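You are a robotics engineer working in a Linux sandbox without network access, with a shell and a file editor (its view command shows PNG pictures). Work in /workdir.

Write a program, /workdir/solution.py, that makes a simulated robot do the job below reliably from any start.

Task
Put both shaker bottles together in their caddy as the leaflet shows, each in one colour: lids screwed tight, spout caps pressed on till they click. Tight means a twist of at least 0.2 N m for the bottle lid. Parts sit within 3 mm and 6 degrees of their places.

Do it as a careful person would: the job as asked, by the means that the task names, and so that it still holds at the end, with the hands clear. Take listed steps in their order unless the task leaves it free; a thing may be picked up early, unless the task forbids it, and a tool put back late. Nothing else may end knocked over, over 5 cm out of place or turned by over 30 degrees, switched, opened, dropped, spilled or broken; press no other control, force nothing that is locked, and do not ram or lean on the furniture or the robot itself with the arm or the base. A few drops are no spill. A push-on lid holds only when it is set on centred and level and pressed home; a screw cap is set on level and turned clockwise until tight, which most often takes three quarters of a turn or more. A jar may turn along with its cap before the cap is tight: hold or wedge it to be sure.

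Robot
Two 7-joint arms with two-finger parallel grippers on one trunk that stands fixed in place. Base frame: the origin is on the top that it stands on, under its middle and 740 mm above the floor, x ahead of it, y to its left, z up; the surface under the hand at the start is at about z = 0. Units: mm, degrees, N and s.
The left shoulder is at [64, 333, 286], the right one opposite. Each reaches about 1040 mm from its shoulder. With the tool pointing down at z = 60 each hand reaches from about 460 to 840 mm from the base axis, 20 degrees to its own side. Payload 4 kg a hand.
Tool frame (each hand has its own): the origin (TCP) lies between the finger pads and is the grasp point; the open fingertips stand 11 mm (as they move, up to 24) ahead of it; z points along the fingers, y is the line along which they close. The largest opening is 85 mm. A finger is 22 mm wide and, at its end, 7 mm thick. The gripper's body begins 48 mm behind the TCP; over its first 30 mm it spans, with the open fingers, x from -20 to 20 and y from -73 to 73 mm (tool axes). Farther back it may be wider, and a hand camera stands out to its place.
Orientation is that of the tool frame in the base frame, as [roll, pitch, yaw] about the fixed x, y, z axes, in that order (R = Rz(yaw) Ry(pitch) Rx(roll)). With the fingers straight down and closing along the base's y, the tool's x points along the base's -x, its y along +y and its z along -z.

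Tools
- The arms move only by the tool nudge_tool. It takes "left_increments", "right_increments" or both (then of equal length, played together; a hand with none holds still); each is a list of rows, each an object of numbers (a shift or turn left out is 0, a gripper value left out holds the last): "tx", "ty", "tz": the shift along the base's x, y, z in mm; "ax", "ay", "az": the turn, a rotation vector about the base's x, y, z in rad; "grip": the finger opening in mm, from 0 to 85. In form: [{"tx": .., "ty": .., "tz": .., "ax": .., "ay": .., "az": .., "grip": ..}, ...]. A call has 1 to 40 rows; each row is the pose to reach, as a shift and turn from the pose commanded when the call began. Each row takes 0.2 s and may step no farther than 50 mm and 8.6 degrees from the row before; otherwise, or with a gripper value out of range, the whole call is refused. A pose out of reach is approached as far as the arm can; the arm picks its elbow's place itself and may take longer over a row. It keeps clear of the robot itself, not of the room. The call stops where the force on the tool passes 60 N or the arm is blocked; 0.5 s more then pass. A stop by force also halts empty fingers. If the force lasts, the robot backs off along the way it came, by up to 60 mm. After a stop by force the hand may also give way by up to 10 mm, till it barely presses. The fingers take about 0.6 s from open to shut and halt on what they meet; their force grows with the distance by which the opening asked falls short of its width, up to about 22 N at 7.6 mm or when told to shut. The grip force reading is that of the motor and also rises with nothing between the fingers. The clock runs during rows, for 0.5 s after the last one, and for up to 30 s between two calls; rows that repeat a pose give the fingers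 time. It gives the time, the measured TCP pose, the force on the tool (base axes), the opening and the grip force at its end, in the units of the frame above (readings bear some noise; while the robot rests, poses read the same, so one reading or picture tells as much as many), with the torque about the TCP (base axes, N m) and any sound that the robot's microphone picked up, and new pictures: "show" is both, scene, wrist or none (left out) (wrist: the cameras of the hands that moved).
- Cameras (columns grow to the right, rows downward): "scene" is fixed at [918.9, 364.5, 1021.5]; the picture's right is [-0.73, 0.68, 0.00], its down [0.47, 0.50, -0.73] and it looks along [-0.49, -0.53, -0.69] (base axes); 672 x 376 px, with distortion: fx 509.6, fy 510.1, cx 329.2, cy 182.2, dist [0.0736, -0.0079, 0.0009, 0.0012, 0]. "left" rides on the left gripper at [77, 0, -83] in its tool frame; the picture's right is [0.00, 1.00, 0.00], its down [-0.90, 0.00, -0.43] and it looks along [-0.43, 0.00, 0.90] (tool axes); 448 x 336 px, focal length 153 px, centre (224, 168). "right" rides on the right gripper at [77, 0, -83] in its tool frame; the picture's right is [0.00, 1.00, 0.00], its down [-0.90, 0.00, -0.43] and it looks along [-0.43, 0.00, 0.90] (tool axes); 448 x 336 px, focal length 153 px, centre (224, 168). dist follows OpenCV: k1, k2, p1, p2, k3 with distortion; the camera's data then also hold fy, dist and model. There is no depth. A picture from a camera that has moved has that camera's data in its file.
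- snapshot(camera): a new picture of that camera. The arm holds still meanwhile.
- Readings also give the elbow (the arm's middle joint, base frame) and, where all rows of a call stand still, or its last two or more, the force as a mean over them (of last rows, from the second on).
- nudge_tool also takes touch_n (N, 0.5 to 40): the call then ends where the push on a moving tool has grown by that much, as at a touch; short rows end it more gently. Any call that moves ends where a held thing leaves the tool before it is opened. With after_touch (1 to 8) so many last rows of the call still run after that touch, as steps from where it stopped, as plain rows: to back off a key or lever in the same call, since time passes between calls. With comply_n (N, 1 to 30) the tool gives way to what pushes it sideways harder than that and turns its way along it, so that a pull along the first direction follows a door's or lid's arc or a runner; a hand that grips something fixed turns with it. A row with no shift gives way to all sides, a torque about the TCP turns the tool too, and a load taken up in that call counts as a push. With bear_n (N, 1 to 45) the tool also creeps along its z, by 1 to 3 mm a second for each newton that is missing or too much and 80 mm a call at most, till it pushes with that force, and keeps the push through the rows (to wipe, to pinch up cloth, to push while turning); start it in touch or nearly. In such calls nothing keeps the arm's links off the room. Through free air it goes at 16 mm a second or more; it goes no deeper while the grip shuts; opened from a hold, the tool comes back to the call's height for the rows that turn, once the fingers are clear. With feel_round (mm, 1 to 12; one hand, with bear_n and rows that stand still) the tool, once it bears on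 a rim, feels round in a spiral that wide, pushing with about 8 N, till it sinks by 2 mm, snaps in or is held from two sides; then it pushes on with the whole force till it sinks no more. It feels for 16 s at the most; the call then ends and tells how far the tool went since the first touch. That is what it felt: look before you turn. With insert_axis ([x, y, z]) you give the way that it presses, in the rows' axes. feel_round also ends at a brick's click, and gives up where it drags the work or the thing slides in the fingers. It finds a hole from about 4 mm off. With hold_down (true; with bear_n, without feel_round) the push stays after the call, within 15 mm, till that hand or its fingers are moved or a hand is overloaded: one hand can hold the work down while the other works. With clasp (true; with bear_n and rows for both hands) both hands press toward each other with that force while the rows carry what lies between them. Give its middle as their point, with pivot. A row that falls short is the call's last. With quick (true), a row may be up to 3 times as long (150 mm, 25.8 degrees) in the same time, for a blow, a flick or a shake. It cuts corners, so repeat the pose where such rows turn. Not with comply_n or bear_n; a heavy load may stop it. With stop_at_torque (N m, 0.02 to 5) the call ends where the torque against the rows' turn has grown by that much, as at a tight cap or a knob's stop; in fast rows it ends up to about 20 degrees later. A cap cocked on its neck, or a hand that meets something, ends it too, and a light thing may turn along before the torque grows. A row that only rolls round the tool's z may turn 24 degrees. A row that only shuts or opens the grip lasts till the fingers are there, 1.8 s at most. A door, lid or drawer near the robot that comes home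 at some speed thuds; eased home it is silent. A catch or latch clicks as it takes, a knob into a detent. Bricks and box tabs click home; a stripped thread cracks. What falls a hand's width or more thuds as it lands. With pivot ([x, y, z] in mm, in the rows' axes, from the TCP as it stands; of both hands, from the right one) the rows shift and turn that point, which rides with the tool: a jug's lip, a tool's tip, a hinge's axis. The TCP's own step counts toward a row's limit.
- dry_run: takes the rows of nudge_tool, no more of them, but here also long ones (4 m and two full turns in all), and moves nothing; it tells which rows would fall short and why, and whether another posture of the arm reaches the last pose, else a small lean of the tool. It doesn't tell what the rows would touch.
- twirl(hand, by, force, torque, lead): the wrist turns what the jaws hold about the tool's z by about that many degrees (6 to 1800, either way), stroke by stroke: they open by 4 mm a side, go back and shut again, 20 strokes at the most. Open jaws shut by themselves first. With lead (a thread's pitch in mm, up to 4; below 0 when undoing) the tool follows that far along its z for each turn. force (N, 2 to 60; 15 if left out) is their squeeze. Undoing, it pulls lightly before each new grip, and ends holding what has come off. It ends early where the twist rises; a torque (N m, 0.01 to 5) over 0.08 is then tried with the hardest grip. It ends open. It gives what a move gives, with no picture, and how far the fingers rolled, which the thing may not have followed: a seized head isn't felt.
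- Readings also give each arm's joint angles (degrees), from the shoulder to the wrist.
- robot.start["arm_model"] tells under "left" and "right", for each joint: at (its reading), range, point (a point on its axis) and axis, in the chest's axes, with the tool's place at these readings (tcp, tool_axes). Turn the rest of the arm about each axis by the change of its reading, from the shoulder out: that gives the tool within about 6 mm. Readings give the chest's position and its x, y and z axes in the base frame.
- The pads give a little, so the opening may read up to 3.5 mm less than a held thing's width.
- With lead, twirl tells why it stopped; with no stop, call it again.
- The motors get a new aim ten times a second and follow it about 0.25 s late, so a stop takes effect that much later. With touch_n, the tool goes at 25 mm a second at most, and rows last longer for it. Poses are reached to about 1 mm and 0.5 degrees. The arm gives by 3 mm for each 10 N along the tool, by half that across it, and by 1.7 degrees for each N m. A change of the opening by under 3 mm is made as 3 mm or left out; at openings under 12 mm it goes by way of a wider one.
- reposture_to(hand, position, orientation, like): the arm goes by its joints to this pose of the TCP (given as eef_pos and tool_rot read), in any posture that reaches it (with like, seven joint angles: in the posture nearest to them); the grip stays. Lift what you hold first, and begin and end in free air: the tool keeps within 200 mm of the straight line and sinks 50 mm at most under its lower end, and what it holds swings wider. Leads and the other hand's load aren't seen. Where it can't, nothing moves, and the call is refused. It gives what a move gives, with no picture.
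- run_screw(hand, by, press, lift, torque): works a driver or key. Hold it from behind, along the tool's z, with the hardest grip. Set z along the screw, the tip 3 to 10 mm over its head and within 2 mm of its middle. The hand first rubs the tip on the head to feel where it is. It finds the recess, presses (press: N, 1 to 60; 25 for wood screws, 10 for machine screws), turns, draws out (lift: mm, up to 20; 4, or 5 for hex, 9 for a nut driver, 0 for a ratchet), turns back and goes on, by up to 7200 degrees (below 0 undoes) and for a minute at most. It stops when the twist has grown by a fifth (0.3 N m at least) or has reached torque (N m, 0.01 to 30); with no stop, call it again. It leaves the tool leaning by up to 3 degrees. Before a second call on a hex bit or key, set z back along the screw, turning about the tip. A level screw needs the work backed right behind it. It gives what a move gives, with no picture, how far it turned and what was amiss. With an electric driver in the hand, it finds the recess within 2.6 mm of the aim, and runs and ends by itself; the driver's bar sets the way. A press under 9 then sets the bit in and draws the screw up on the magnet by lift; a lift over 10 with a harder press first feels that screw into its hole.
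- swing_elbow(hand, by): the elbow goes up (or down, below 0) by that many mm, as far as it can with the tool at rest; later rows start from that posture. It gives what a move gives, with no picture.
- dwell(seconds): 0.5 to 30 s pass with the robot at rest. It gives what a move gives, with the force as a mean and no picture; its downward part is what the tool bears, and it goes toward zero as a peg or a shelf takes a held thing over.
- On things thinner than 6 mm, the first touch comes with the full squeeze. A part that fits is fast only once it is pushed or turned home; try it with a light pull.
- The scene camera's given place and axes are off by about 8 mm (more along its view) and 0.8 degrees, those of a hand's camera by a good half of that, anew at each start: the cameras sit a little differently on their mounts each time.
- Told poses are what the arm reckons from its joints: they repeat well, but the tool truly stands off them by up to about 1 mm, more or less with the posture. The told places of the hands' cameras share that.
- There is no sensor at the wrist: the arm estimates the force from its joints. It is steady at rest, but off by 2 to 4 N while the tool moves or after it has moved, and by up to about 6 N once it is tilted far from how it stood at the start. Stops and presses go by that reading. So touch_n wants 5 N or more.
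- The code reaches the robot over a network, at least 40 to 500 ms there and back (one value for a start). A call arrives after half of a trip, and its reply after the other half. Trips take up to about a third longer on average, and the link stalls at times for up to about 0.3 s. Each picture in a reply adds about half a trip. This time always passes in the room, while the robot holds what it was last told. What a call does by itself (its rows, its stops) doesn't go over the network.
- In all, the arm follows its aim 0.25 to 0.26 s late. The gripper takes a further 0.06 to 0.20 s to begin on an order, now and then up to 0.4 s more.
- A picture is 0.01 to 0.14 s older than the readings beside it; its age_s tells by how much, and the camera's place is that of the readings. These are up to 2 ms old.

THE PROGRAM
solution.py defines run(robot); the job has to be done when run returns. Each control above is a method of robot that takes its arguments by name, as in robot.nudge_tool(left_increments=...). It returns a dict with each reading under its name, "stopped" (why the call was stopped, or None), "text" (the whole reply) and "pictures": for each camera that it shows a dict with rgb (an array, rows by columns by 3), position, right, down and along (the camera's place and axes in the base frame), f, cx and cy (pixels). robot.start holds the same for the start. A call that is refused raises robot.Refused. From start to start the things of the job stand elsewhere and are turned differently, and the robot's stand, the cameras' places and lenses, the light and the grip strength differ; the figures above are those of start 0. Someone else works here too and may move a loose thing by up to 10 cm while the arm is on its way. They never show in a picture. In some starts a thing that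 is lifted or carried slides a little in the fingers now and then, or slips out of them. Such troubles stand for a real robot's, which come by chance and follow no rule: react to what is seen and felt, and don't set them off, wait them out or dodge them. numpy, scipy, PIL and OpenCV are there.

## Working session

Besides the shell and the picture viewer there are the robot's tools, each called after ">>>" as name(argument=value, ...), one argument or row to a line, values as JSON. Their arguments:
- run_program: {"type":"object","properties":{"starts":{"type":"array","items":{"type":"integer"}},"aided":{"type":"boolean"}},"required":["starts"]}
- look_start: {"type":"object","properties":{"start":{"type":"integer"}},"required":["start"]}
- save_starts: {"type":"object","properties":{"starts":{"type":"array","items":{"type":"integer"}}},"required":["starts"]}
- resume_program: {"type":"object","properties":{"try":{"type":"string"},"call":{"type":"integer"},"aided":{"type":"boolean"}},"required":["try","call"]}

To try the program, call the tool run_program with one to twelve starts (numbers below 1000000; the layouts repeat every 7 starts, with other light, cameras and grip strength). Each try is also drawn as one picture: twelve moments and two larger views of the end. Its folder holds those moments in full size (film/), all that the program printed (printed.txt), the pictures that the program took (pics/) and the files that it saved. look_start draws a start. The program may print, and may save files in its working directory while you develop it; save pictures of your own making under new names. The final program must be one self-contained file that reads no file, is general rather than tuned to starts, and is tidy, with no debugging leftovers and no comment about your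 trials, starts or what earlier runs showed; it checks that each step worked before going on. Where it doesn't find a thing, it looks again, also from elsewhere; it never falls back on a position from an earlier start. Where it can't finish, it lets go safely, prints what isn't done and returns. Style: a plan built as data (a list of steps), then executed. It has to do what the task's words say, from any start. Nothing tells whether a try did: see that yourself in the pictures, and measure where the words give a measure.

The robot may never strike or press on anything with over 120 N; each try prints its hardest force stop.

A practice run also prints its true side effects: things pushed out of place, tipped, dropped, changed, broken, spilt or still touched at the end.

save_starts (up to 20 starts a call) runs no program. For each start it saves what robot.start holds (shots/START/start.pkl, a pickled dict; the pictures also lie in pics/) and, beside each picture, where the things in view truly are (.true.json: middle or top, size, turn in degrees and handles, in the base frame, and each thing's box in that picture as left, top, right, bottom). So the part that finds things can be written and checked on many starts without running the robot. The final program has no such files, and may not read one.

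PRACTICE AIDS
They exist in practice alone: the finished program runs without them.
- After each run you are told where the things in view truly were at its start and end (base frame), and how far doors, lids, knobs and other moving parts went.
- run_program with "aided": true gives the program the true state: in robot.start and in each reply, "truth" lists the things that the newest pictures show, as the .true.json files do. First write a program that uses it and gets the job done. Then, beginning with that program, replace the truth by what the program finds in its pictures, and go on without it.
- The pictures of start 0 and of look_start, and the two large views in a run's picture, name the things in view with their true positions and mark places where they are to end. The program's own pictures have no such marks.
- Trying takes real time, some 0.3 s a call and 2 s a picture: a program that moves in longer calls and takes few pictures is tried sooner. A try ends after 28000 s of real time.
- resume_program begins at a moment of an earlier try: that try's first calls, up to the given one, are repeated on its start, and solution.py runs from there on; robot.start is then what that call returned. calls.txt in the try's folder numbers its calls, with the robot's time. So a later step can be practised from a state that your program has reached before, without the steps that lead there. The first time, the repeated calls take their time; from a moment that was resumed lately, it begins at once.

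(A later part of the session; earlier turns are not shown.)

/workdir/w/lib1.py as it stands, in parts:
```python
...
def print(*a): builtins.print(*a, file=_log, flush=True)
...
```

View /workdir/runs/022_start21/film.png

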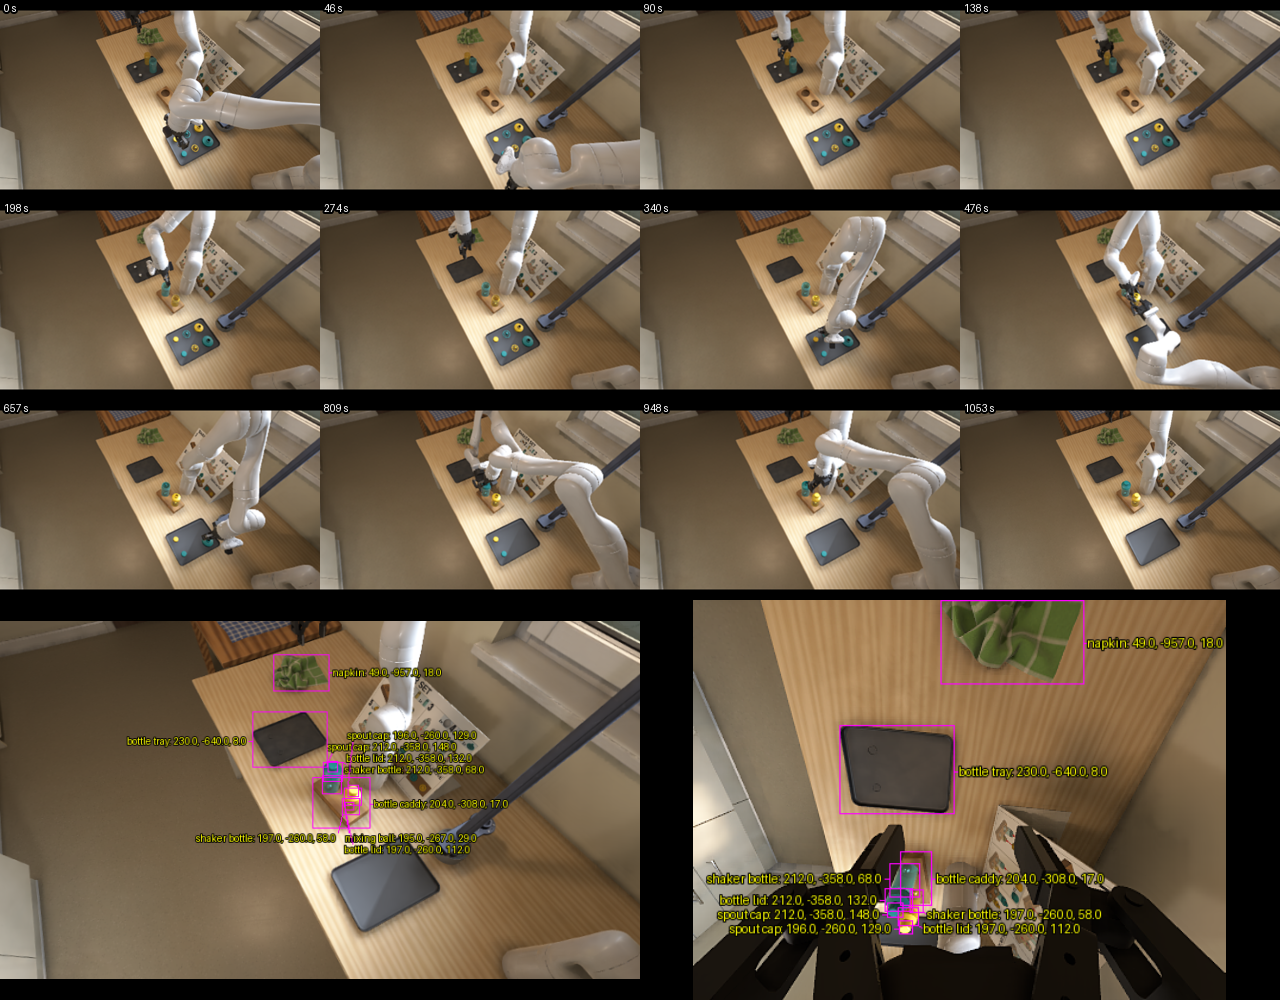

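```bash
cd /workdir && for s in 21 22 23; do echo "=========== $s"; cat runs/022_start$s/printed.txt; grep -v "   \. " runs/022_start$s/log.txt | sed -n '/STEP 7 /,$p' | sed 's/np.float64//g; s/the twist at the wrist/tw/' | cut -c1-210 | awk '/stroke/{printf "%s", $0; next} /SPY/{sub(/.*SPY/,""); gsub(/\.0/,""); print; next} {print}' | cut -c1-260; done | head -150
```

```text
=========== 21
 406.2 #223 STEP 7 screw lid yellow
 406.2 #223 near [ 20.5   9.8  11.5 100.1] 125
 406.2 #223 screw left ((270.0), (-78.0)) 30 [ 198.  -251.2   67.7] turner 150 -29 20
 429.7 #228 SEATED yellow lid [ 198. -259.  100.]
 451.6 #237 SEATED yellow lid [ 197. -260.  100.]
 466.3 #246 stroke 40 40 ((-0.03), (0.14)) [-0.  -0.2  0.1] [0.3 0.3 0.2] [0.5 2.3 0. ] None [('bottle', 51, [197, -260, 58], -166, 0), ('le lid', 53, [197, -260, 117], 49, 0)]
 476.5 #252 stroke 40 80 ((0.04), (0.12)) [ 0.1 -0.1  0. ] [0.2 0.2 0.2] [-1.3 -0.8  0. ] None [('bottle', 51, [197, -260, 58], -166, 0), ('le lid', 53, [197, -260, 117], 9, 0)]
 486.2 #258 stroke 40 120 ((0.09), (0.34)) [ 0.1 -0.3 -0.1] [0.2 0.2 0.2] [-1.5  0.4 -0.8] None [('bottle', 51, [197, -260, 58], -166, 0), ('le lid', 53, [197, -260, 116], -31, 0)]
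 496.8 #264 stroke 40 160 ((-0.19), (0.25)) [ 0.2 -0.2 -0. ] [ 0.1  0.4 -0.1] [-2.3  1.3 -3.1] None [('bottle', 51, [197, -260, 59], -166, 0), ('le lid', 53, [197, -260, 116], -71, 0)]
 508.1 #271 stroke 40 200 ((-0.08), (0.04)) [-0.   0.1  0.1] [ 0.1  0.3 -0. ] [0.7 0.3 3. ] None [('bottle', 51, [197, -260, 58], -166, 0), ('le lid', 53, [197, -260, 115], -111, 0)]
 519.6 #278 stroke 40 239 ((0.05), (0.05)) [-0.1 -0.1  0.3] [-0.1  0.4  0.1] [-1.9  1.2  0. ] None [('bottle', 51, [198, -260, 58], -166, 0), ('le lid', 53, [198, -260, 115], -150, 0)]
 529.6 #284 stroke 40 279 ((-0.01), (0.02)) [-0.1  0.   0.1] [-0.1  0.4  0.1] [-1.8  1.8 -0.5] None [('bottle', 51, [198, -260, 58], -166, 0), ('le lid', 53, [198, -260, 114], 170, 0)]
 542.1 #292 stroke 40 319 ((-0.07), (0.04)) [-0.1 -0.3  0. ] [-0.2  0.3 -0.2] [ 0.1  1.  -0.3] None [('bottle', 51, [197, -260, 59], -166, 0), ('le lid', 53, [197, -260, 115], 130, 0)]
 552.0 #298 stroke 40 359 ((-0.01), (-0.08)) [-0.1 -0.2  0.1] [-0.   0.3 -0.1] [-0.7 -0.1  0.4] None [('bottle', 51, [197, -260, 58], -166, 0), ('le lid', 53, [197, -260, 114], 90, 0)]
 562.8 #305 stroke 40 399 ((-0.07), (-0.13)) [-0.1 -0.2  0. ] [ 0.1  0.4 -0.1] [0.2 0.4 1.3] None [('bottle', 51, [197, -260, 58], -166, 0), ('le lid', 53, [197, -260, 113], 51, 0)]
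 572.4 #311 stroke 40 439 ((-0.13), (-0.21)) [ 0.3 -0.1  0. ] [ 0.3  0.3 -0.3] [0.8 0.3 2. ] None [('bottle', 51, [197, -260, 58], -166, 0), ('le lid', 53, [197, -260, 113], 11, 0)]
 583.2 #317 stroke 40 479 ((-0.09), (-0.28)) [ 0.1 -0.1  0. ] [ 0.2  0.4 -0.3] [ 0.4 -0.9 -0.3] None [('bottle', 51, [197, -260, 58], -166, 0), ('le lid', 53, [197, -260, 112], -29, 0)]
 592.4 #323 stroke 39 518 ((0.05), (-0.28)) [ 0.3 -0.1  0.1] [ 0.6  0.5 -0.4] [ 0.1  0.5 -1.7] None [('bottle', 51, [197, -260, 59], -166, 0), ('le lid', 53, [197, -260, 112], -68, 0)]
 601.7 #329 stroke 15 533 ((-0.09), (-0.32)) [ 0.2 -0.2 -0.4] [ 0.2  0.3 -0.1] [ 0.1 -1.4 -0.9] stopped in row 4 (right hand): the torque grew by the amount asked; th [('bottle', 51, [197, -260, 58], -166, 0), ('le lid', 53, [197, -260, 112], -82, 0)]
 611.0 #336 stroke 12 545 ((-0.08), (-0.35)) [ 0.1 -0.3 -0.1] [ 0.2  0.2 -0.1] [-0.1 -1.3 -0.6] stopped in row 3 (right hand): the torque grew by the amount asked; th [('bottle', 51, [196, -259, 58], -167, 0), ('le lid', 53, [196, -259, 112], -94, 0)]
 616.9 #342 SEATED yellow lid [ 196. -259.   94.]
 632.9 #348 SEATED yellow lid [ 196. -259.   94.]
 632.9 #348 STEP 8 install lid teal
 682.6 #373 INHAND teal lid [-0.5 -0.1  0.1] world [-0.5  0.2 -0. ] tilt 0
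 690.6 #378 lower teal lid [0. 0. 0.] short -0.0
 694.9 #382 SEATED teal lid [ 211. -357.  120.]
 694.9 #382 STEP 9 screw lid teal
 694.9 #382 near [29.1 26.1 24.7 33.2] 3541
 694.9 #382 screw right ((80.0), (-85.0)) -30 [ 209.6 -364.8   78.7] turner 250 -15 20
 715.1 #388 SEATED teal lid [ 211. -357.  120.]
 730.8 #396 SEATED teal lid [ 211. -357.  120.]
 743.8 #403 stroke 39 39 ((0.03), (-0.08)) [-0.1 -0.2 -0. ] [-0.  -0.3 -0.1] [-1.5  0.5  2.7] None [('bottle', 58, [210, -357, 68], 152, 0), ('le lid', 60, [211, -357, 137], -40, 0)]
 756.5 #411 stroke 40 79 ((-0.06), (-0.1)) [-0.3 -0.3  0.1] [-0.  -0.2 -0.3] [-2.4 -0.4  2.3] None [('bottle', 58, [211, -357, 69], 152, 0), ('le lid', 60, [211, -357, 137], -80, 0)]
 766.4 #417 stroke 40 119 ((-0.02), (-0.27)) [-0.2 -0.2  0.3] [ 0.2  0.  -0.1] [-1.   1.8  3.4] None [('bottle', 58, [211, -357, 68], 152, 0), ('le lid', 60, [211, -357, 136], -119, 0)]
 778.5 #425 stroke 40 159 ((-0.07), (-0.17)) [-0.2 -0.1  0.2] [ 0.1 -0.1 -0.1] [-1.2  1.   4.6] None [('bottle', 58, [211, -357, 68], 152, 0), ('le lid', 60, [211, -357, 136], -160, 0)]
 789.9 #431 stroke 40 199 ((-0.07), (-0.03)) [-0.4 -0.4 -0. ] [ 0.3 -0.2 -0.1] [-2.2  4.1  0.7] None [('bottle', 58, [210, -357, 69], 152, 0), ('le lid', 60, [211, -358, 136], 160, 0)]
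 804.2 #439 stroke 39 238 ((-0.14), (-0.07)) [-0.4 -0.1  0.2] [-0.2 -0.1 -0.1] [-1.7  1.6  1.4] stopped in row 8 (left hand): the torque grew by the amount asked; the [('bottle', 58, [211, -357, 68], 152, 0), ('le lid', 60, [211, -357, 135], 121, 0)]
 816.1 #446 stroke 40 278 ((-0.08), (0.01)) [-0.3 -0.2  0.1] [-0.  -0.1  0.1] [-1.7  2.6  1.2] None [('bottle', 58, [211, -357, 68], 152, 0), ('le lid', 60, [211, -357, 134], 81, 0)]
 826.1 #452 stroke 40 318 ((0.2), (0.23)) [-0.4 -0.1  0.2] [-0.1 -0.1 -0.1] [-1.1  2.2  0.9] None [('bottle', 58, [211, -357, 68], 152, 0), ('le lid', 60, [211, -357, 134], 42, 0)]
 836.4 #458 stroke 40 359 ((0.01), (-0.1)) [-0.2 -0.3  0.1] [ 0.1 -0.1  0.1] [-1.7  0.7  1.9] None [('bottle', 58, [211, -357, 68], 152, 0), ('le lid', 60, [211, -357, 134], 1, 0)]
 849.4 #466 stroke 40 399 ((-0.06), (0.13)) [-0.2 -0.3  0.3] [ 0.1 -0.1  0.2] [-2.4  1.5  2.5] None [('bottle', 58, [211, -357, 68], 152, 0), ('le lid', 60, [211, -357, 133], -39, 0)]
 860.3 #473 stroke 40 439 ((0.0), (0.09)) [-0.4  0.   0. ] [ 0.  -0.1 -0. ] [-0.4  2.2  2.6] None [('bottle', 58, [211, -357, 68], 152, 0), ('le lid', 60, [211, -357, 133], -79, 0)]
 872.3 #479 stroke 40 478 ((-0.13), (0.04)) [-0.4 -0.2  0.2] [ 0.1 -0.3 -0.3] [-1.6  3.5  2.6] stopped in row 8 (left hand): the torque grew by the amount asked; the [('bottle', 58, [211, -357, 68], 152, 0), ('le lid', 60, [211, -357, 132], -118, 0)]
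 884.4 #486 stroke 36 515 ((-0.02), (-0.19)) [-0.2 -0.2  0.2] [-0.1 -0.2  0.1] [-1.2  1.   3.1] stopped in row 8 (left hand): the torque grew by the amount asked; the [('bottle', 58, [211, -357, 68], 152, 0), ('le lid', 60, [211, -357, 132], -154, 0)]
 891.2 #492 SEATED teal lid [ 211. -357.  114.]
 902.2 #498 SEATED teal lid [ 210. -357.  114.]
 902.2 #498 STEP 10 install cap yellow
 934.6 #515 INHAND yellow cap [ 0.9  0.3 -0.1] world [-0.1 -1.   0.1] tilt 0
 940.7 #518 lower yellow cap [0. 0. 0.] short 4.7
 945.3 #522 SEATED yellow cap [ 196. -259.  121.]
 945.3 #522 STEP 11 press cap yellow
 951.2 #526 SEATED yellow cap [ 196. -259.  121.]
 959.6 #530 press 15 [ 196.  -260.1  160.7] [-0.9  3.2 15.1] 
 962.1 #531 press 25 [ 196.3 -260.6  160.6] [-1.4  4.9 25. ] 
 964.6 #532 press 35 [ 196.5 -261.2  160.5] [-1.2  7.6 34.6] 
 967.0 #533 press 45 [ 196.6 -261.6  160.5] [-2.6 11.3 45.2] 
 971.8 #537 SEATED yellow cap [ 196. -260.  121.]
 971.8 #537 STEP 12 install cap teal
1007.8 #555 INHAND teal cap [-0.4 -0.1 -0.3] world [-0.3  0.1  0.4] tilt 1
1016.0 #560 lower teal cap [0. 0. 0.] short 3.9
1020.7 #564 SEATED teal cap [ 210. -357.  142.]
1020.7 #564 STEP 13 press cap teal
1026.8 #568 SEATED teal cap [ 210. -357.  142.]
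1034.8 #572 press 15 [ 211.3 -356.7  179.9] [-2.8  1.2 16.8] 
1037.2 #573 press 25 [ 211.7 -357.   179.7] [-2.5  2.5 25.4] 
1039.6 #574 press 35 [ 212.4 -357.4  179.4] [-3.3  3.  34.6] 
1042.0 #575 press 45 [ 213.1 -356.9  179.4] [-4.3  2.6 42.5] 
1046.6 #579 SEATED teal cap [ 212. -358.  140.]
1052.8 #582 real time 1519 cpu 18
=========== 22
 354.8 #224 STEP 7 screw lid yellow
 354.8 #224 near [16.3 10.  15.1 99.8] 123
 354.8 #224 screw left ((270.0), (-85.0)) 30 [ 195.  -267.    66.7] turner 330 29 20
 375.0 #231 SEATED yellow lid [ 195. -275.  100.]
 389.4 #239 SEATED yellow lid [ 195. -276.  100.]
 399.1 #245 stroke 40 40 ((0.22), (0.03)) [-0.1  0.2  0.2] [ 0.4 -0.1 -0. ] [-1.7  2.  -0.3] None [('bottle', 51, [196, -276, 58], -178, 0), ('le lid', 53, [196, -276, 117], 52, 0)]
 407.2 #251 stroke 40 80 ((0.37), (0.1)) [-0.1 -0.   0.1] [ 0.2 -0.3  0. ] [1.2 2.5 0.9] None [('bottle', 51, [195, -276, 58], -178, 0), ('le lid', 53, [195, -276, 117], 12, 0)]
 415.8 #257 stroke 40 121 ((0.28), (0.06)) [0.1 0.  0.2] [ 0.3 -0.4  0.2] [2.2 2.8 0.2] None [('bottle', 51, [195, -276, 58], -178, 0), ('le lid', 53, [195, -276, 116], -29, 0)]
 424.1 #263 stroke 40 161 ((0.1), (0.14)) [ 0.  -0.1  0.1] [ 0.3 -0.3 -0. ] [1.8 2.8 0.5] None [('bottle', 51, [195, -276, 58], -178, 0), ('le lid', 53, [195, -276, 116], -69, 0)]
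 432.7 #269 stroke 40 201 ((0.15), (0.01)) [0.  0.  0.1] [ 0.3 -0.4  0. ] [ 0.8  2.2 -0.3] None [('bottle', 51, [195, -276, 58], -178, 0), ('le lid', 53, [195, -276, 115], -109, 0)]
 441.2 #275 stroke 40 241 ((0.25), (0.11)) [-0.2  0.1  0. ] [ 0.3 -0.2 -0.1] [0.9 3.3 1.7] None [('bottle', 51, [195, -276, 58], -178, 1), ('le lid', 53, [195, -277, 115], -149, 1)]
 451.1 #282 stroke 40 281 ((0.21), (-0.03)) [-0.2  0.   0.1] [ 0.3 -0.2 -0.1] [1.  5.  1.1] None [('bottle', 51, [195, -276, 58], -178, 0), ('le lid', 53, [196, -277, 115], 172, 0)]
 459.4 #288 stroke 40 321 ((0.18), (-0.05)) [-0.1  0.2  0.2] [ 0.4 -0.4 -0. ] [ 2.   4.9 -0.1] None [('bottle', 51, [196, -276, 58], -178, 1), ('le lid', 53, [195, -277, 114], 132, 1)]
 468.6 #294 stroke 40 361 ((0.26), (0.04)) [-0.2  0.1  0.1] [ 0.2 -0.3  0. ] [1.  4.5 0.3] None [('bottle', 51, [195, -276, 58], -178, 0), ('le lid', 53, [195, -277, 114], 92, 0)]
 478.9 #301 stroke 40 401 ((0.0), (0.09)) [-0.3  0.1  0.3] [ 0.2 -0.3  0.1] [0.1 5.2 0. ] None [('bottle', 51, [195, -276, 58], -178, 0), ('le lid', 53, [196, -277, 113], 53, 0)]
 487.7 #307 stroke 40 441 ((0.2), (0.14)) [-0.   0.1  0.2] [ 0.2 -0.3  0. ] [2.3 4.2 3.7] None [('bottle', 51, [196, -276, 58], -178, 0), ('le lid', 53, [196, -276, 113], 12, 0)]
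 497.5 #314 stroke 40 481 ((0.1), (0.01)) [-0.3  0.3  0.2] [ 0.2 -0.4 -0.1] [2.5 4.4 0.3] None [('bottle', 51, [195, -276, 58], -178, 0), ('le lid', 53, [195, -276, 112], -27, 0)]
 505.7 #320 stroke 40 520 ((0.2), (-0.2)) [-0.1  0.1  0.4] [ 0.2 -0.2 -0.4] [1.6 4.4 0. ] None [('bottle', 51, [195, -276, 58], -178, 0), ('le lid', 53, [196, -276, 112], -66, 0)]
 515.1 #326 stroke 38 559 ((0.35), (-0.17)) [-0.3  0.1  0.1] [ 0.2 -0.2 -0.1] [1.2 0.8 1.2] stopped in row 8 (right hand): the torque grew by the amount asked; th [('bottle', 51, [195, -276, 58], -180, 0), ('le lid', 53, [195, -276, 112], -90, 0)]
 522.0 #332 stroke 6 565 ((0.18), (-0.13)) [-0.4  0.3  0.1] [ 0.3 -0.2  0.3] [0.9 1.6 0.8] stopped in row 3 (right hand): the torque grew by the amount asked; th [('bottle', 51, [194, -275, 58], 178, 0), ('le lid', 53, [194, -275, 112], -91, 0)]
 526.2 #338 SEATED yellow lid [ 194. -275.   94.]
 536.2 #344 SEATED yellow lid [ 194. -275.   94.]
 536.2 #344 STEP 8 install lid teal
 574.3 #363 INHAND teal lid [ 0.4  0.4 -0.3] world [ 0.3 -0.5  0.2] tilt 0
 581.0 #368 lower teal lid [0. 0. 0.] short -0.1
 584.6 #372 SEATED teal lid [ 218. -373.  120.]
 584.6 #372 STEP 9 screw lid teal
 584.6 #372 near [28.4 33.1 27.9 35.1] 3207
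 584.6 #372 screw right ((70.0), (-85.0)) -30 [ 215.3 -380.5   78.7] turner 250 -22 20
 602.5 #379 SEATED teal lid [ 218. -373.  120.]
 616.3 #387 SEATED teal lid [ 218. -373.  120.]
 626.9 #394 stroke 40 40 ((0.01), (0.53)) [-0.2 -0.2  0.2] [-0.2  0.2  0.5] [1.2 0.2 3.6] None [('bottle', 58, [218, -373, 68], 135, 0), ('le lid', 60, [218, -373, 137], -40, 0)]
 637.6 #402 stroke 40 80 ((0.06), (0.52)) [-0.4 -0.   0.2] [-0.   0.1  0.4] [2.1 2.  2.2] None [('bottle', 58, [218, -373, 68], 135, 0), ('le lid', 60, [218, -373, 137], -80, 0)]
 646.9 #409 stroke 40 120 ((0.09), (0.39)) [-0.1 -0.1  0.1] [-0.2 -0.   0.3] [ 1.1 -1.2  0.1] None [('bottle', 58, [218, -373, 68], 135, 0), ('le lid', 60, [218, -373, 136], -120, 0)]
 655.7 #415 stroke 40 160 ((0.02), (0.38)) [0.2 0.  0.1] [-0.   0.1  0.6] [ 2.1 -0.8  1.5] None [('bottle', 58, [218, -373, 68], 135, 0), ('le lid', 60, [218, -373, 136], -161, 0)]
 664.5 #422 stroke 40 200 ((0.11), (0.53)) [-0.3  0.   0.1] [-0.1  0.1  0.4] [ 1.9 -0.3 -1. ] None [('bottle', 58, [218, -373, 68], 135, 0), ('le lid', 60, [218, -373, 135], 159, 0)]
 674.8 #429 stroke 40 240 ((-0.16), (0.55)) [ 0.  -0.2  0.1] [-0.1  0.1  0.4] [ 0.   0.3 -0.4] None [('bottle', 58, [218, -373, 68], 135, 0), ('le lid', 60, [218, -373, 135], 119, 0)]
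 682.8 #435 stroke 40 280 ((0.05), (0.43)) [-0.2 -0.2  0.2] [-0.1 -0.   0.4] [1.4 1.8 0.5] None [('bottle', 58, [218, -373, 68], 135, 0), ('le lid', 60, [218, -373, 134], 78, 0)]
 690.9 #441 stroke 40 320 ((-0.01), (0.53)) [-0.   0.2 -0.1] [-0.1 -0.   0.4] [ 3.2 -1.2  0.4] None [('bottle', 58, [218, -373, 68], 135, 0), ('le lid', 60, [218, -373, 134], 37, 0)]
 701.2 #448 stroke 40 359 ((-0.09), (0.47)) [-0.  -0.1  0. ] [-0.2  0.2  0.6] [ 1.6  0.3 -0.5] None [('bottle', 58, [218, -373, 69], 135, 0), ('le lid', 60, [218, -373, 134], -2, 0)]
 710.5 #454 stroke 40 399 ((-0.05), (0.76)) [0.1 0.1 0. ] [-0.4  0.2  0.7] [ 1.5 -2.   2.5] None [('bottle', 58, [218, -372, 68], 135, 0), ('le lid', 60, [218, -372, 133], -43, 0)]
 720.2 #461 stroke 40 439 ((0.06), (0.71)) [ 0.1 -0.3 -0.1] [-0.2  0.2  0.6] [-0.2 -2.5  2.6] None [('bottle', 58, [218, -372, 68], 135, 0), ('le lid', 60, [218, -372, 133], -83, 0)]
 730.7 #468 stroke 40 479 ((-0.07), (0.62)) [ 0.1 -0.   0. ] [-0.3  0.1  0.5] [ 0.2  0.1 -1.5] None [('bottle', 58, [218, -373, 69], 135, 0), ('le lid', 60, [218, -373, 133], -122, 0)]
 740.0 #474 stroke 38 516 ((-0.07), (0.49)) [ 0.3  0.  -0.2] [-0.4  0.1  0.6] [ 1.8 -2.4  1.6] stopped in row 8 (left hand): the torque grew by the amount asked; the [('bottle', 58, [218, -373, 68], 135, 0), ('le lid', 60, [218, -373, 132], -160, 0)]
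 747.7 #480 stroke 11 528 ((-0.07), (0.43)) [-0.   0.  -0.2] [-0.2  0.   0.7] [1.5 0.7 0.8] stopped in row 4 (left hand): the torque grew by the amount asked; the [('bottle', 58, [218, -373, 68], 135, 0), ('le lid', 60, [217, -373, 132], -173, 0)]
 752.4 #486 SEATED teal lid [ 218. -373.  114.]
 762.2 #492 SEATED teal lid [ 218. -373.  114.]
 762.2 #492 STEP 10 install cap yellow
 792.2 #508 INHAND yellow cap [-0.1  0.6 -0.2] world [-0.5 -0.4  0.2] tilt 0
 798.4 #512 lower yellow cap [0. 0. 0.] short 4.3
 802.2 #516 SEATED yellow cap [ 194. -275.  121.]
 802.2 #516 STEP 11 press cap yellow
 808.4 #520 SEATED yellow cap [ 194. -275.  121.]
 815.5 #524 press 15 [ 194.3 -276.7  160.3] [ 1.9  2.9 15. ] 
 817.6 #525 press 25 [ 194.8 -277.6  159.4] [ 1.1  4.6 24.7] snap
 819.8 #526 press 35 [ 195.4 -278.6  159.4] [ 0.6  6.1 35. ] 
 822.0 #527 press 45 [ 195.4 -279.7  159.4] [-0.2  9.2 45.7] 
 826.0 #531 SEATED yellow cap [ 196. -276.  120.]
 826.0 #531 STEP 12 install cap teal
 859.9 #551 INHAND teal cap [0.2 0.1 0.2] world [ 0.1 -0.1 -0.2] tilt 0
 864.6 #554 lower teal cap [0. 0. 0.] short 4.0
 868.5 #558 SEATED teal cap [ 218. -373.  141.]
 868.5 #558 STEP 13 press cap teal
 873.5 #562 SEATED teal cap [ 218. -373.  141.]
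 880.2 #566 press 15 [ 219.3 -373.2  180.8] [ 1.   0.1 14.7] 
 882.4 #567 press 25 [ 219.7 -373.   179.6] [ 0.4 -0.2 24.3] snap
 884.5 #568 press 35 [ 220.4 -373.   179.6] [-1.2 -0.1 35.6] 
 886.8 #569 press 45 [ 220.8 -373.3  179.4] [-3.6  1.5 47.1] 
 890.7 #573 SEATED teal cap [ 219. -373.  140.]
 896.4 #576 real time 1308 cpu 16
=========== 23
 420.5 #232 STEP 7 screw lid yellow
 420.5 #232 near [20.5 19.  17.3 15.9] 1102
 420.5 #232 screw right ((70.0), (-78.0)) -30 [ 199.3 -434.4   67.7] turner 250 -29 20
 436.9 #238 SEATED yellow lid [ 202. -427.  100.]
 454.9 #247 SEATED yellow lid [ 202. -427.  100.]
 466.7 #254 stroke 11 11 ((-0.29), (-0.34)) [ 0.1 -0.2 -0. ] [ 0.1  0.1 -0.5] [ 2.5  0.6 -0.7] stopped in row 3 (left hand): the torque grew by the amount asked; the [('bottle', 51, [202, -427, 58], -180, 0), ('le lid', 53, [202, -427, 117], -79, 0)]
 478.5 #262 stroke 39 50 ((-0.14), (-0.46)) [ 0.1 -0.1 -0.1] [ 0.4 -0.  -0.2] [ 1.  -0.1 -1.8] stopped in row 8 (left hand): the torque grew by the amount asked; the [('bottle', 51, [202, -427, 58], -180, 0), ('le lid', 53, [202, -427, 117], -118, 0)]
 485.6 #268 SEATED yellow lid [ 202. -427.   99.]
```

```bash
cd /workdir && for s in 21 22 23; do echo "=========== $s"; grep -n "heard\|snap\|click" runs/022_start$s/log.txt | cut -c1-250; done; sed -n '/STEP 10 /,/STEP 12 /p' runs/022_start21/log.txt | tail -22 | cut -c1-200;  grep -v "   \. " runs/022_start23/log.txt | sed -n '/STEP 8 /,$p' | sed 's/np.float64//g; s/the twist at the wrist/tw/' | cut -c1-150 | awk '/stroke/{printf "%s", $0; next} /SPY/{sub(/.*SPY/,""); gsub(/\.0/,""); print; next} {print}' | cut -c1-260; sed -n '/#288 stroke/,/#294 stroke/p' runs/022_start22/log.txt | cut -c1-170
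```

```text
=========== 21
105: 229.1 #117    . nud r 2 [201.7, -255.9, 134.0] [30. 15.] F [0.2, 0.9, 0.8] w 34.3 q [  3  12 -29 137   7  47  -8]   ['heard: thud']
128: 268.0 #141    . nud r 2 [213.8, -358.1, 153.8] [-15.   8.] F [-0.3, 1.0, 1.4] w 33.9 q [-27   1 -16 141   0  46  -4]   ['heard: thud']
549: 957.2 #529    . nud l 4 [196.1, -259.8, 161.1] [-90.   0.] F [-0.2, 1.1, 2.2] w 0.0 q [73 48 -8 62  6 72  9] {'touch_n': 7.0} stopped in row 4 (left hand): the force on the tool changed by as much as was asked; the commanded pose now li ['heard:
595:1031.1 #570    . nud r 7 [210.9, -356.6, 180.6] [-15.   0.] F [0.6, 0.9, -0.7] w 0.0 q [-10 -11   0 143   0  49  -5] {'touch_n': 7.0} stopped in row 6 (right hand): the force on the tool changed by as much as was asked; the commanded pose now l [
=========== 22
126: 231.7 #140    . nud r 2 [219.8, -372.4, 150.7] [-15.   8.] F [0.7, -0.1, 0.5] w 34.1 q [-31   3 -16 140   1  46  -1]   ['heard: thud']
548: 817.6 #525    . nud l 8 [194.8, -277.6, 159.4] [-30.  -1.] F [1.1, 4.6, 24.7] w 0.0 q [ 77  49   0  58   0  72 -47] {'bear_n': 25}  ['heard: snap']
549: 817.6 #525 press 25 [ 194.8 -277.6  159.4] [ 1.1  4.6 24.7] snap
595: 882.4 #567    . nud r 8 [219.7, -373.0, 179.6] [-15.  -0.] F [0.4, -0.2, 24.3] w 0.0 q [-15  -9   1 142   0  47   1] {'bear_n': 25}  ['heard: snap']
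596: 882.4 #567 press 25 [ 219.7 -373.   179.6] [ 0.4 -0.2 24.3] snap
=========== 23
116: 254.2 #127    . nud r 2 [205.5, -429.7, 134.1] [-30.  15.] F [-0.8, -2.1, -0.9] w 34.6 q [  4  14  44 137  -9  48  18]   ['heard: thud']
143: 303.4 #155    . nud l 2 [209.6, -326.6, 154.7] [225.  -8.] F [-0.9, 0.5, 1.0] w 33.8 q [ 77  55   9  48 -15  75  66]   ['heard: thud']
466: 825.3 #455    . nud r 8 [203.3, -427.9, 164.8] [-30.  -0.] F [-2.7, 0.5, 23.5] w 0.0 q [-51  -5 -15 142  -2  43   8] {'bear_n': 25}  ['heard: snap']
467: 825.3 #455 press 25 [ 203.3 -427.9  164.8] [-2.7  0.5 23.5] snap
509: 888.2 #493    . nud r 8 [202.8, -326.4, 180.4] [0. 7.] F [-0.9, -1.6, 26.3] w 0.0 q [  0  -6  -1 140   0  54  -1] {'bear_n': 25}  ['heard: snap']
510: 888.2 #493 press 25 [ 202.8 -326.4  180.4] [-0.9 -1.6 26.3] snap
 945.3 #522 SEATED yellow cap [ 196. -259.  121.]
 945.3 #522 STEP 11 press cap yellow
 948.0 #523    . nud l 5 [195.8, -259.2, 212.1] [270.   0.] F [0.3, 0.3, 0.4] w 70.0 q [74 45 -8 56  6 79 10]   
 949.2 #524    . nud l 2 [195.8, -258.9, 210.3] [270.   0.] F [0.2, 0.4, 0.9] w 70.0 q [74 45 -8 56  6 79 10]   
 951.2 #525    . nud l 2 [196.1, -258.9, 210.2] [270.  -0.] F [-1.2, 0.4, 2.9] w 0.0 q [73 45 -8 57  6 78 10]   
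 951.2 #526 SEATED yellow cap [ 196. -259.  121.]
 953.7 #527    . nud l 6 [196.2, -258.5, 169.2] [270.  -0.] F [-1.1, 0.6, 2.0] w 0.0 q [73 47 -8 61  6 72 10]   
 955.7 #528    . nud l 7 [196.4, -259.3, 161.1] [270.  -0.] F [-1.1, 1.3, 3.0] w 0.0 q [73 47 -8 62  6 71 10] {'touch_n': 7.0} stopped in row 6 (left hand): the force on the tool changed by as much as
 957.2 #529    . nud l 4 [196.1, -259.8, 161.1] [-90.   0.] F [-0.2, 1.1, 2.2] w 0.0 q [73 48 -8 62  6 72  9] {'touch_n': 7.0} stopped in row 4 (left hand): the force on the tool changed by as much as
 959.6 #530    . nud l 8 [196.0, -260.1, 160.7] [-90.  -0.] F [-0.9, 3.2, 15.1] w 0.0 q [73 47 -8 62  6 71  9] {'bear_n': 15}  
 959.6 #530 press 15 [ 196.  -260.1  160.7] [-0.9  3.2 15.1] 
 962.1 #531    . nud l 8 [196.3, -260.6, 160.6] [-90.  -0.] F [-1.4, 4.9, 25.0] w 0.0 q [73 47 -8 62  6 71  9] {'bear_n': 25}  
 962.1 #531 press 25 [ 196.3 -260.6  160.6] [-1.4  4.9 25. ] 
 964.6 #532    . nud l 8 [196.5, -261.2, 160.5] [-90.  -1.] F [-1.2, 7.6, 34.6] w 0.0 q [73 47 -8 62  6 70  9] {'bear_n': 35}  
 964.6 #532 press 35 [ 196.5 -261.2  160.5] [-1.2  7.6 34.6] 
 967.0 #533    . nud l 8 [196.6, -261.6, 160.5] [-90.  -1.] F [-2.6, 11.3, 45.2] w 0.0 q [73 47 -8 62  6 70  9] {'bear_n': 45}  
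 967.0 #533 press 45 [ 196.6 -261.6  160.5] [-2.6 11.3 45.2] 
 968.6 #534    . nud l 4 [195.7, -258.9, 179.1] [-90.  -0.] F [0.7, 1.0, 2.2] w 0.0 q [73 47 -8 60  6 74  9]   
 970.0 #535    . nud l 3 [196.6, -261.4, 210.4] [-90.  -0.] F [0.9, 2.1, -0.3] w 0.0 q [73 45 -8 57  6 78  9]   
 971.8 #536    . nud l 2 [196.7, -261.4, 210.1] [-90.  -0.] F [0.9, 1.8, -0.2] w 70.3 q [73 45 -8 57  6 78  9]   
 971.8 #537 SEATED yellow cap [ 196. -260.  121.]
 971.8 #537 STEP 12 install cap teal
 498.7 #275 STEP 8 install lid teal
 529.3 #288 INHAND teal lid [-0.4 -0.3  0.3] world [-0.5  0.3 -0.2] tilt 0
 537.0 #293 lower teal lid [0. 0. 0.] short 0.6
 541.2 #297 SEATED teal lid [ 207. -327.  120.]
 541.2 #297 STEP 9 screw lid teal
 541.2 #297 near [ 28.5  30.3  22.9 120.5] 435
 541.2 #297 screw left ((270.0), (-85.0)) 30 [ 207.  -319.    78.7] turner 130 -22 20
 564.4 #306 SEATED teal lid [ 207. -327.  120.]
 585.0 #314 SEATED teal lid [ 207. -328.  120.]
 596.8 #320 stroke 40 40 ((-0.09), (0.01)) [0.5 0.2 0.2] [ 0.2 -0.4 -0.1] [-0.9 -1.3 -1.4] None [('bottle', 58, [207, -328, 68], -105, 0), ('le lid', 60, [207, -328, 137], -57, 0)]
 608.4 #327 stroke 40 80 ((0.24), (-0.09)) [ 0.7 -0.1  0.1] [0.1 0.1 0.1] [-1.2 -3.4 -2. ] None [('bottle', 58, [207, -327, 69], -105, 0), ('le lid', 60, [207, -327, 138], -98, 0)]
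 619.0 #333 stroke 40 120 ((0.15), (-0.12)) [0.1 0.  0.2] [ 0.3 -0.2  0.1] [-2.2 -1.1 -1. ] None [('bottle', 58, [207, -327, 68], -105, 0), ('le lid', 60, [207, -327, 136], -138, 0)]
 628.5 #339 stroke 40 160 ((0.01), (0.01)) [0.4 0.1 0.1] [ 0.4 -0.1 -0.2] [-0.1 -2.1  2. ] None [('bottle', 58, [207, -327, 68], -105, 0), ('le lid', 60, [207, -327, 136], -177, 0)]
 638.9 #345 stroke 40 200 ((-0.08), (-0.07)) [ 0.2 -0.1 -0. ] [ 0.4 -0.3 -0.1] [-2.1 -1.6 -0.7] None [('bottle', 58, [207, -328, 68], -105, 0), ('le lid', 60, [207, -328, 135], 143, 0)]
 649.6 #351 stroke 40 239 ((0.1), (-0.03)) [ 0.4  0.  -0.1] [ 0.3 -0.3 -0. ] [-2.2 -0.1  1.3] None [('bottle', 58, [207, -328, 68], -105, 0), ('le lid', 60, [207, -328, 135], 102, 0)]
 659.5 #357 stroke 40 279 ((0.06), (-0.03)) [0.3 0.2 0.2] [ 0.4 -0.3 -0.2] [ 0.3 -1.1 -0.9] None [('bottle', 58, [207, -328, 68], -105, 0), ('le lid', 60, [207, -328, 134], 63, 0)]
 673.4 #365 stroke 40 319 ((0.0), (0.02)) [ 0.4 -0.1  0.1] [ 0.1 -0.3  0.1] [-1.7 -2.6 -0.3] None [('bottle', 58, [207, -327, 68], -105, 0), ('le lid', 60, [207, -327, 134], 23, 0)]
 683.2 #371 stroke 40 359 ((0.07), (0.16)) [0.5 0.  0.1] [ 0.3 -0.4 -0.1] [-1.3 -3.3 -1.7] None [('bottle', 58, [207, -327, 68], -105, 0), ('le lid', 60, [207, -327, 134], -17, 0)]
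 695.2 #378 stroke 40 399 ((0.03), (0.07)) [ 0.4 -0.1 -0.1] [ 0.3 -0.3 -0.1] [-2.8 -0.6 -2.4] None [('bottle', 58, [207, -327, 69], -105, 0), ('le lid', 60, [207, -327, 134], -57, 0)]
 705.4 #384 stroke 40 439 ((0.07), (0.01)) [0.3 0.3 0.1] [ 0.3 -0.3  0.1] [-0.7  1.4 -1. ] None [('bottle', 58, [207, -328, 68], -105, 0), ('le lid', 60, [207, -328, 133], -97, 0)]
 716.6 #391 stroke 40 479 ((-0.07), (-0.05)) [0.2 0.4 0.2] [ 0.4 -0.4 -0.3] [ 0.7 -0.6  4.6] None [('bottle', 58, [207, -327, 68], -105, 0), ('le lid', 60, [207, -327, 132], -137, 0)]
 726.7 #397 stroke 40 519 ((-0.02), (-0.01)) [0.2 0.1 0.3] [ 0.5 -0.1 -0.1] [-0.6 -0.1 -1.3] None [('bottle', 58, [207, -328, 68], -106, 0), ('le lid', 60, [207, -328, 132], -176, 0)]
 737.5 #404 stroke 21 539 ((0.05), (-0.07)) [ 0.5 -0.1 -0.3] [ 0.1 -0.4  0.2] [-1.5 -2.  -1.3] stopped in row 5 (right hand): the torque grew by the a [('bottle', 58, [207, -327, 68], -106, 0), ('le lid', 60, [207, -328, 132], 163, 0)]
 745.0 #410 stroke 3 542 ((0.05), (-0.06)) [ 0.3  0.2 -0.2] [ 0.2 -0.1  0.1] [ 1.8 -0.2 -2.4] stopped in row 2 (right hand): the torque grew by the am [('bottle', 58, [207, -327, 68], -106, 0), ('le lid', 60, [206, -327, 132], 163, 0)]
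 751.5 #416 SEATED teal lid [ 206. -327.  114.]
 767.4 #422 SEATED teal lid [ 206. -327.  114.]
 767.4 #422 STEP 10 install cap yellow
 798.1 #438 INHAND yellow cap [ 0.4 -0.5  0.5] world [ 0.5  0.3 -0.5] tilt 0
 805.1 #442 lower yellow cap [0. 0. 0.] short 4.8
 809.4 #446 SEATED yellow cap [ 202. -427.  127.]
 809.4 #446 STEP 11 press cap yellow
 814.9 #450 SEATED yellow cap [ 202. -427.  127.]
 822.9 #454 press 15 [ 202.5 -427.8  166.1] [-0.9 -0.1 14.2] 
 825.3 #455 press 25 [ 203.3 -427.9  164.8] [-2.7  0.5 23.5] snap
 827.6 #456 press 35 [ 203.7 -428.6  164.6] [-2.1  1.2 34.3] 
 830.0 #457 press 45 [ 204.  -429.   164.5] [-3.7  2.  43.5] 
 834.6 #461 SEATED yellow cap [ 202. -428.  125.]
 834.6 #461 STEP 12 install cap teal
 858.6 #475 INHAND teal cap [ 0.7 -1.2  0.5] world [ 0.6  1.2 -0.6] tilt 0
 867.0 #480 lower teal cap [0. 0. 0.] short 4.5
 871.6 #484 SEATED teal cap [ 207. -327.  141.]
 871.6 #484 STEP 13 press cap teal
 878.0 #488 SEATED teal cap [ 207. -327.  141.]
 885.8 #492 press 15 [ 202.5 -326.5  181.6] [-1.4 -2.5 15.1] 
 888.2 #493 press 25 [ 202.8 -326.4  180.4] [-0.9 -1.6 26.3] snap
 890.6 #494 press 35 [ 203.1 -326.7  180.2] [-1.8 -0.2 34.7] 
 893.0 #495 press 45 [ 203.3 -326.6  180. ] [-1.7 -0.9 46. ] 
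 897.6 #499 SEATED teal cap [ 207. -327.  140.]
 905.0 #502 real time 1158 cpu 13
 459.4 #288 stroke 40 321 (np.float64(0.18), np.float64(-0.05)) [-0.1  0.2  0.2] [ 0.4 -0.4 -0. ] [ 2.   4.9 -0.1] None
 459.4 #289 SPY [('bottle', 51.0, [196.0, -276.0, 58.0], -178.0, 1), ('le lid', 53.0, [195.0, -277.0, 114.0], 132.0, 1)]
 461.5 #290    . nud r 2 [199.6, -280.5, 121.7] [-50.  29.] F [0.5, -0.1, -0.2] w 65.3 q [-10  18   8 141 -24  49 -13]   
 463.6 #291    . nud r 8 [201.2, -278.3, 122.4] [-10.  29.] F [0.6, 0.6, 0.8] w 65.3 q [  4  21  -1 133  -8  54  -8]   
 464.6 #292    . nud r 2 [201.5, -276.6, 121.4] [-10.  29.] F [1.0, -0.1, 0.9] w 65.3 q [  4  22  -1 133  -8  54  -9]   
 466.4 #293    . nud r 2 [201.7, -276.3, 121.4] [-10.  29.] F [0.8, 0.4, 1.5] w 52.4 q [  4  22  -2 133  -8  54  -9]   
 468.6 #294    . nud r 8 [199.3, -281.0, 120.9] [-50.  29.] F [1.0, 4.5, 0.3] w 52.4 q [-10  18   7 141 -24  49 -13] {'stop_at_torque': 0.35}  
 468.6 #294 stroke 40 361 (np.float64(0.26), np.float64(0.04)) [-0.2  0.1  0.1] [ 0.2 -0.3  0. ] [1.  4.5 0.3] None
```

```bash
cd /workdir && cat > w/ds.py <<'EOF'
import pickle, cv2, numpy as np
def load(run):
    S=pickle.load(open('/workdir/runs/%s/shots.pkl'%run,'rb'))
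    for s in S: s['picture']['rgb']=cv2.imdecode(s['picture']['rgb'],1)
    return S
def montage(ims,cols,path,scale=1):
    h,w=ims[0].shape[:2]; ims=[cv2.resize(i,(w,h)) for i in ims]
    while len(ims)%cols: ims.append(np.zeros_like(ims[0]))
    m=np.vstack([np.hstack(ims[i:i+cols]) for i in range(0,len(ims),cols)])
    if scale!=1: m=cv2.resize(m,None,fx=scale,fy=scale,interpolation=cv2.INTER_AREA if scale<1 else cv2.INTER_CUBIC)
    cv2.imwrite(path,m[...,::-1])
EOF
cd w && python - <<'EOF'
from ds import *
ims=[]
for run in ('022_start21','022_start22','022_start23','019_start25'):
    S=load(run); print(run,len(S),[(s['side'][0],s['tag'][:6]) for s in S[:26]])
    ims+=[s['picture']['rgb'] for s in S if s['tag']=='survey']
print({k:v for k,v in S[0]['picture'].items() if k!='rgb'}); print({k:v for k,v in S[5]['picture'].items() if k!='rgb'})
montage(ims,3,'a.png')
import glob
for f in sorted(glob.glob('/workdir/shots/*/start.pkl')):
    st=pickle.load(open(f,'rb')); print(f.split('/')[-2],[(k,round(p['f'],1),p['cx'],p['cy'],'dist' in p) for k,p in st['pictures'].items()])
EOF
```

```text
022_start21 97 [('s', 'start'), ('l', 'start'), ('r', 'start'), ('r', 'survey'), ('r', 'survey'), ('r', 'survey'), ('l', 'close'), ('l', 'close'), ('l', 'close'), ('r', 'close'), ('r', 'close'), ('r', 'close'), ('r', 'close'), ('r', 'close'), ('r', 'close'), ('r', 'yellow'), ('r', 'yellow'), ('r', 'Caddy('), ('r', 'yellow'), ('r', 'teal b'), ('r', 'teal b'), ('r', 'Caddy('), ('r', 'teal b'), ('r', 'ball f'), ('r', 'ball f'), ('r', 'yellow')]
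022_start22 97 [('s', 'start'), ('l', 'start'), ('r', 'start'), ('r', 'survey'), ('r', 'survey'), ('r', 'survey'), ('l', 'close'), ('l', 'close'), ('l', 'close'), ('l', 'close'), ('r', 'close'), ('r', 'close'), ('r', 'close'), ('r', 'close'), ('r', 'close'), ('r', 'close'), ('r', 'yellow'), ('r', 'yellow'), ('r', 'Caddy('), ('r', 'yellow'), ('r', 'teal b'), ('r', 'teal b'), ('r', 'Caddy('), ('r', 'teal b'), ('r', 'ball f'), ('r', 'ball f')]
022_start23 86 [('s', 'start'), ('l', 'start'), ('r', 'start'), ('r', 'survey'), ('r', 'survey'), ('r', 'survey'), ('l', 'close'), ('l', 'close'), ('l', 'close'), ('r', 'close'), ('r', 'close'), ('r', 'close'), ('r', 'close'), ('r', 'close'), ('r', 'close'), ('r', 'yellow'), ('r', 'yellow'), ('r', 'Caddy('), ('r', 'yellow'), ('l', 'teal b'), ('l', 'teal b'), ('l', 'Caddy('), ('l', 'teal b'), ('r', 'ball f'), ('r', 'ball f'), ('r', 'yellow')]
019_start25 52 [('s', 'start'), ('l', 'start'), ('r', 'start'), ('r', 'survey'), ('r', 'survey'), ('r', 'survey'), ('l', 'close'), ('l', 'close'), ('l', 'close'), ('l', 'close'), ('r', 'close'), ('r', 'close'), ('r', 'close'), ('r', 'close'), ('r', 'close'), ('r', 'close'), ('r', 'yellow'), ('r', 'yellow'), ('r', 'yellow'), ('r', 'yellow'), ('r', 'Caddy('), ('r', 'yellow'), ('r', 'teal b'), ('r', 'teal b'), ('r', 'Caddy('), ('r', 'teal b')]
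{'position': array([ 770.9, -945.3,  715.3]), 'right': array([0.7585, 0.6517, 0.    ]), 'down': array([ 0.3896, -0.4535, -0.8016]), 'along': array([-0.5224,  0.608 , -0.5979]), 'f': 489.6, 'cx': 329.2, 'cy': 182.2, 'fy': 490.1, 'dist': array([ 0.0736, -0.0079,  0.0009,  0.0012,  0.    ]), 'model': 'radial', 'age_s': 0.077}
{'position': array([239.8,  56.9, 413.4]), 'right': array([ 0.9061, -0.423 ,  0.004 ]), 'down': array([-0.3833, -0.8172,  0.4305]), 'along': array([-0.1789, -0.3915, -0.9026]), 'f': 153.3, 'cx': 224.0, 'cy': 168.0, 'age_s': 0.07}
0 [('scene', 509.6, 329.2, 182.2, True), ('right', 153.3, 224.0, 168.0, False), ('left', 153.3, 224.0, 168.0, False)]
1 [('scene', 400.2, 329.2, 182.2, True), ('right', 153.3, 224.0, 168.0, False), ('left', 153.3, 224.0, 168.0, False)]
10 [('scene', 500.2, 329.2, 182.2, True), ('right', 153.3, 224.0, 168.0, False), ('left', 153.3, 224.0, 168.0, False)]
11 [('scene', 509.6, 329.2, 182.2, True), ('right', 153.3, 224.0, 168.0, False), ('left', 153.3, 224.0, 168.0, False)]
12 [('scene', 463.3, 329.2, 182.2, True), ('right', 153.3, 224.0, 168.0, False), ('left', 153.3, 224.0, 168.0, False)]
13 [('scene', 509.6, 329.2, 182.2, True), ('right', 153.3, 224.0, 168.0, False), ('left', 153.3, 224.0, 168.0, False)]
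2 [('scene', 509.6, 329.2, 182.2, True), ('right', 153.3, 224.0, 168.0, False), ('left', 153.3, 224.0, 168.0, False)]
3 [('scene', 509.6, 329.2, 182.2, True), ('right', 153.3, 224.0, 168.0, False), ('left', 153.3, 224.0, 168.0, False)]
4 [('scene', 509.6, 329.2, 182.2, True), ('right', 153.3, 224.0, 168.0, False), ('left', 153.3, 224.0, 168.0, False)]
5 [('scene', 413.4, 329.2, 182.2, True), ('right', 153.3, 224.0, 168.0, False), ('left', 153.3, 224.0, 168.0, False)]
6 [('scene', 492.2, 329.2, 182.2, True), ('right', 153.3, 224.0, 168.0, False), ('left', 153.3, 224.0, 168.0, False)]
7 [('scene', 496.5, 329.2, 182.2, True), ('right', 153.3, 224.0, 168.0, False), ('left', 153.3, 224.0, 168.0, False)]
8 [('scene', 400.5, 329.2, 182.2, True), ('right', 153.3, 224.0, 168.0, False), ('left', 153.3, 224.0, 168.0, False)]
9 [('scene', 483.4, 329.2, 182.2, True), ('right', 153.3, 224.0, 168.0, False), ('left', 153.3, 224.0, 168.0, False)]
```

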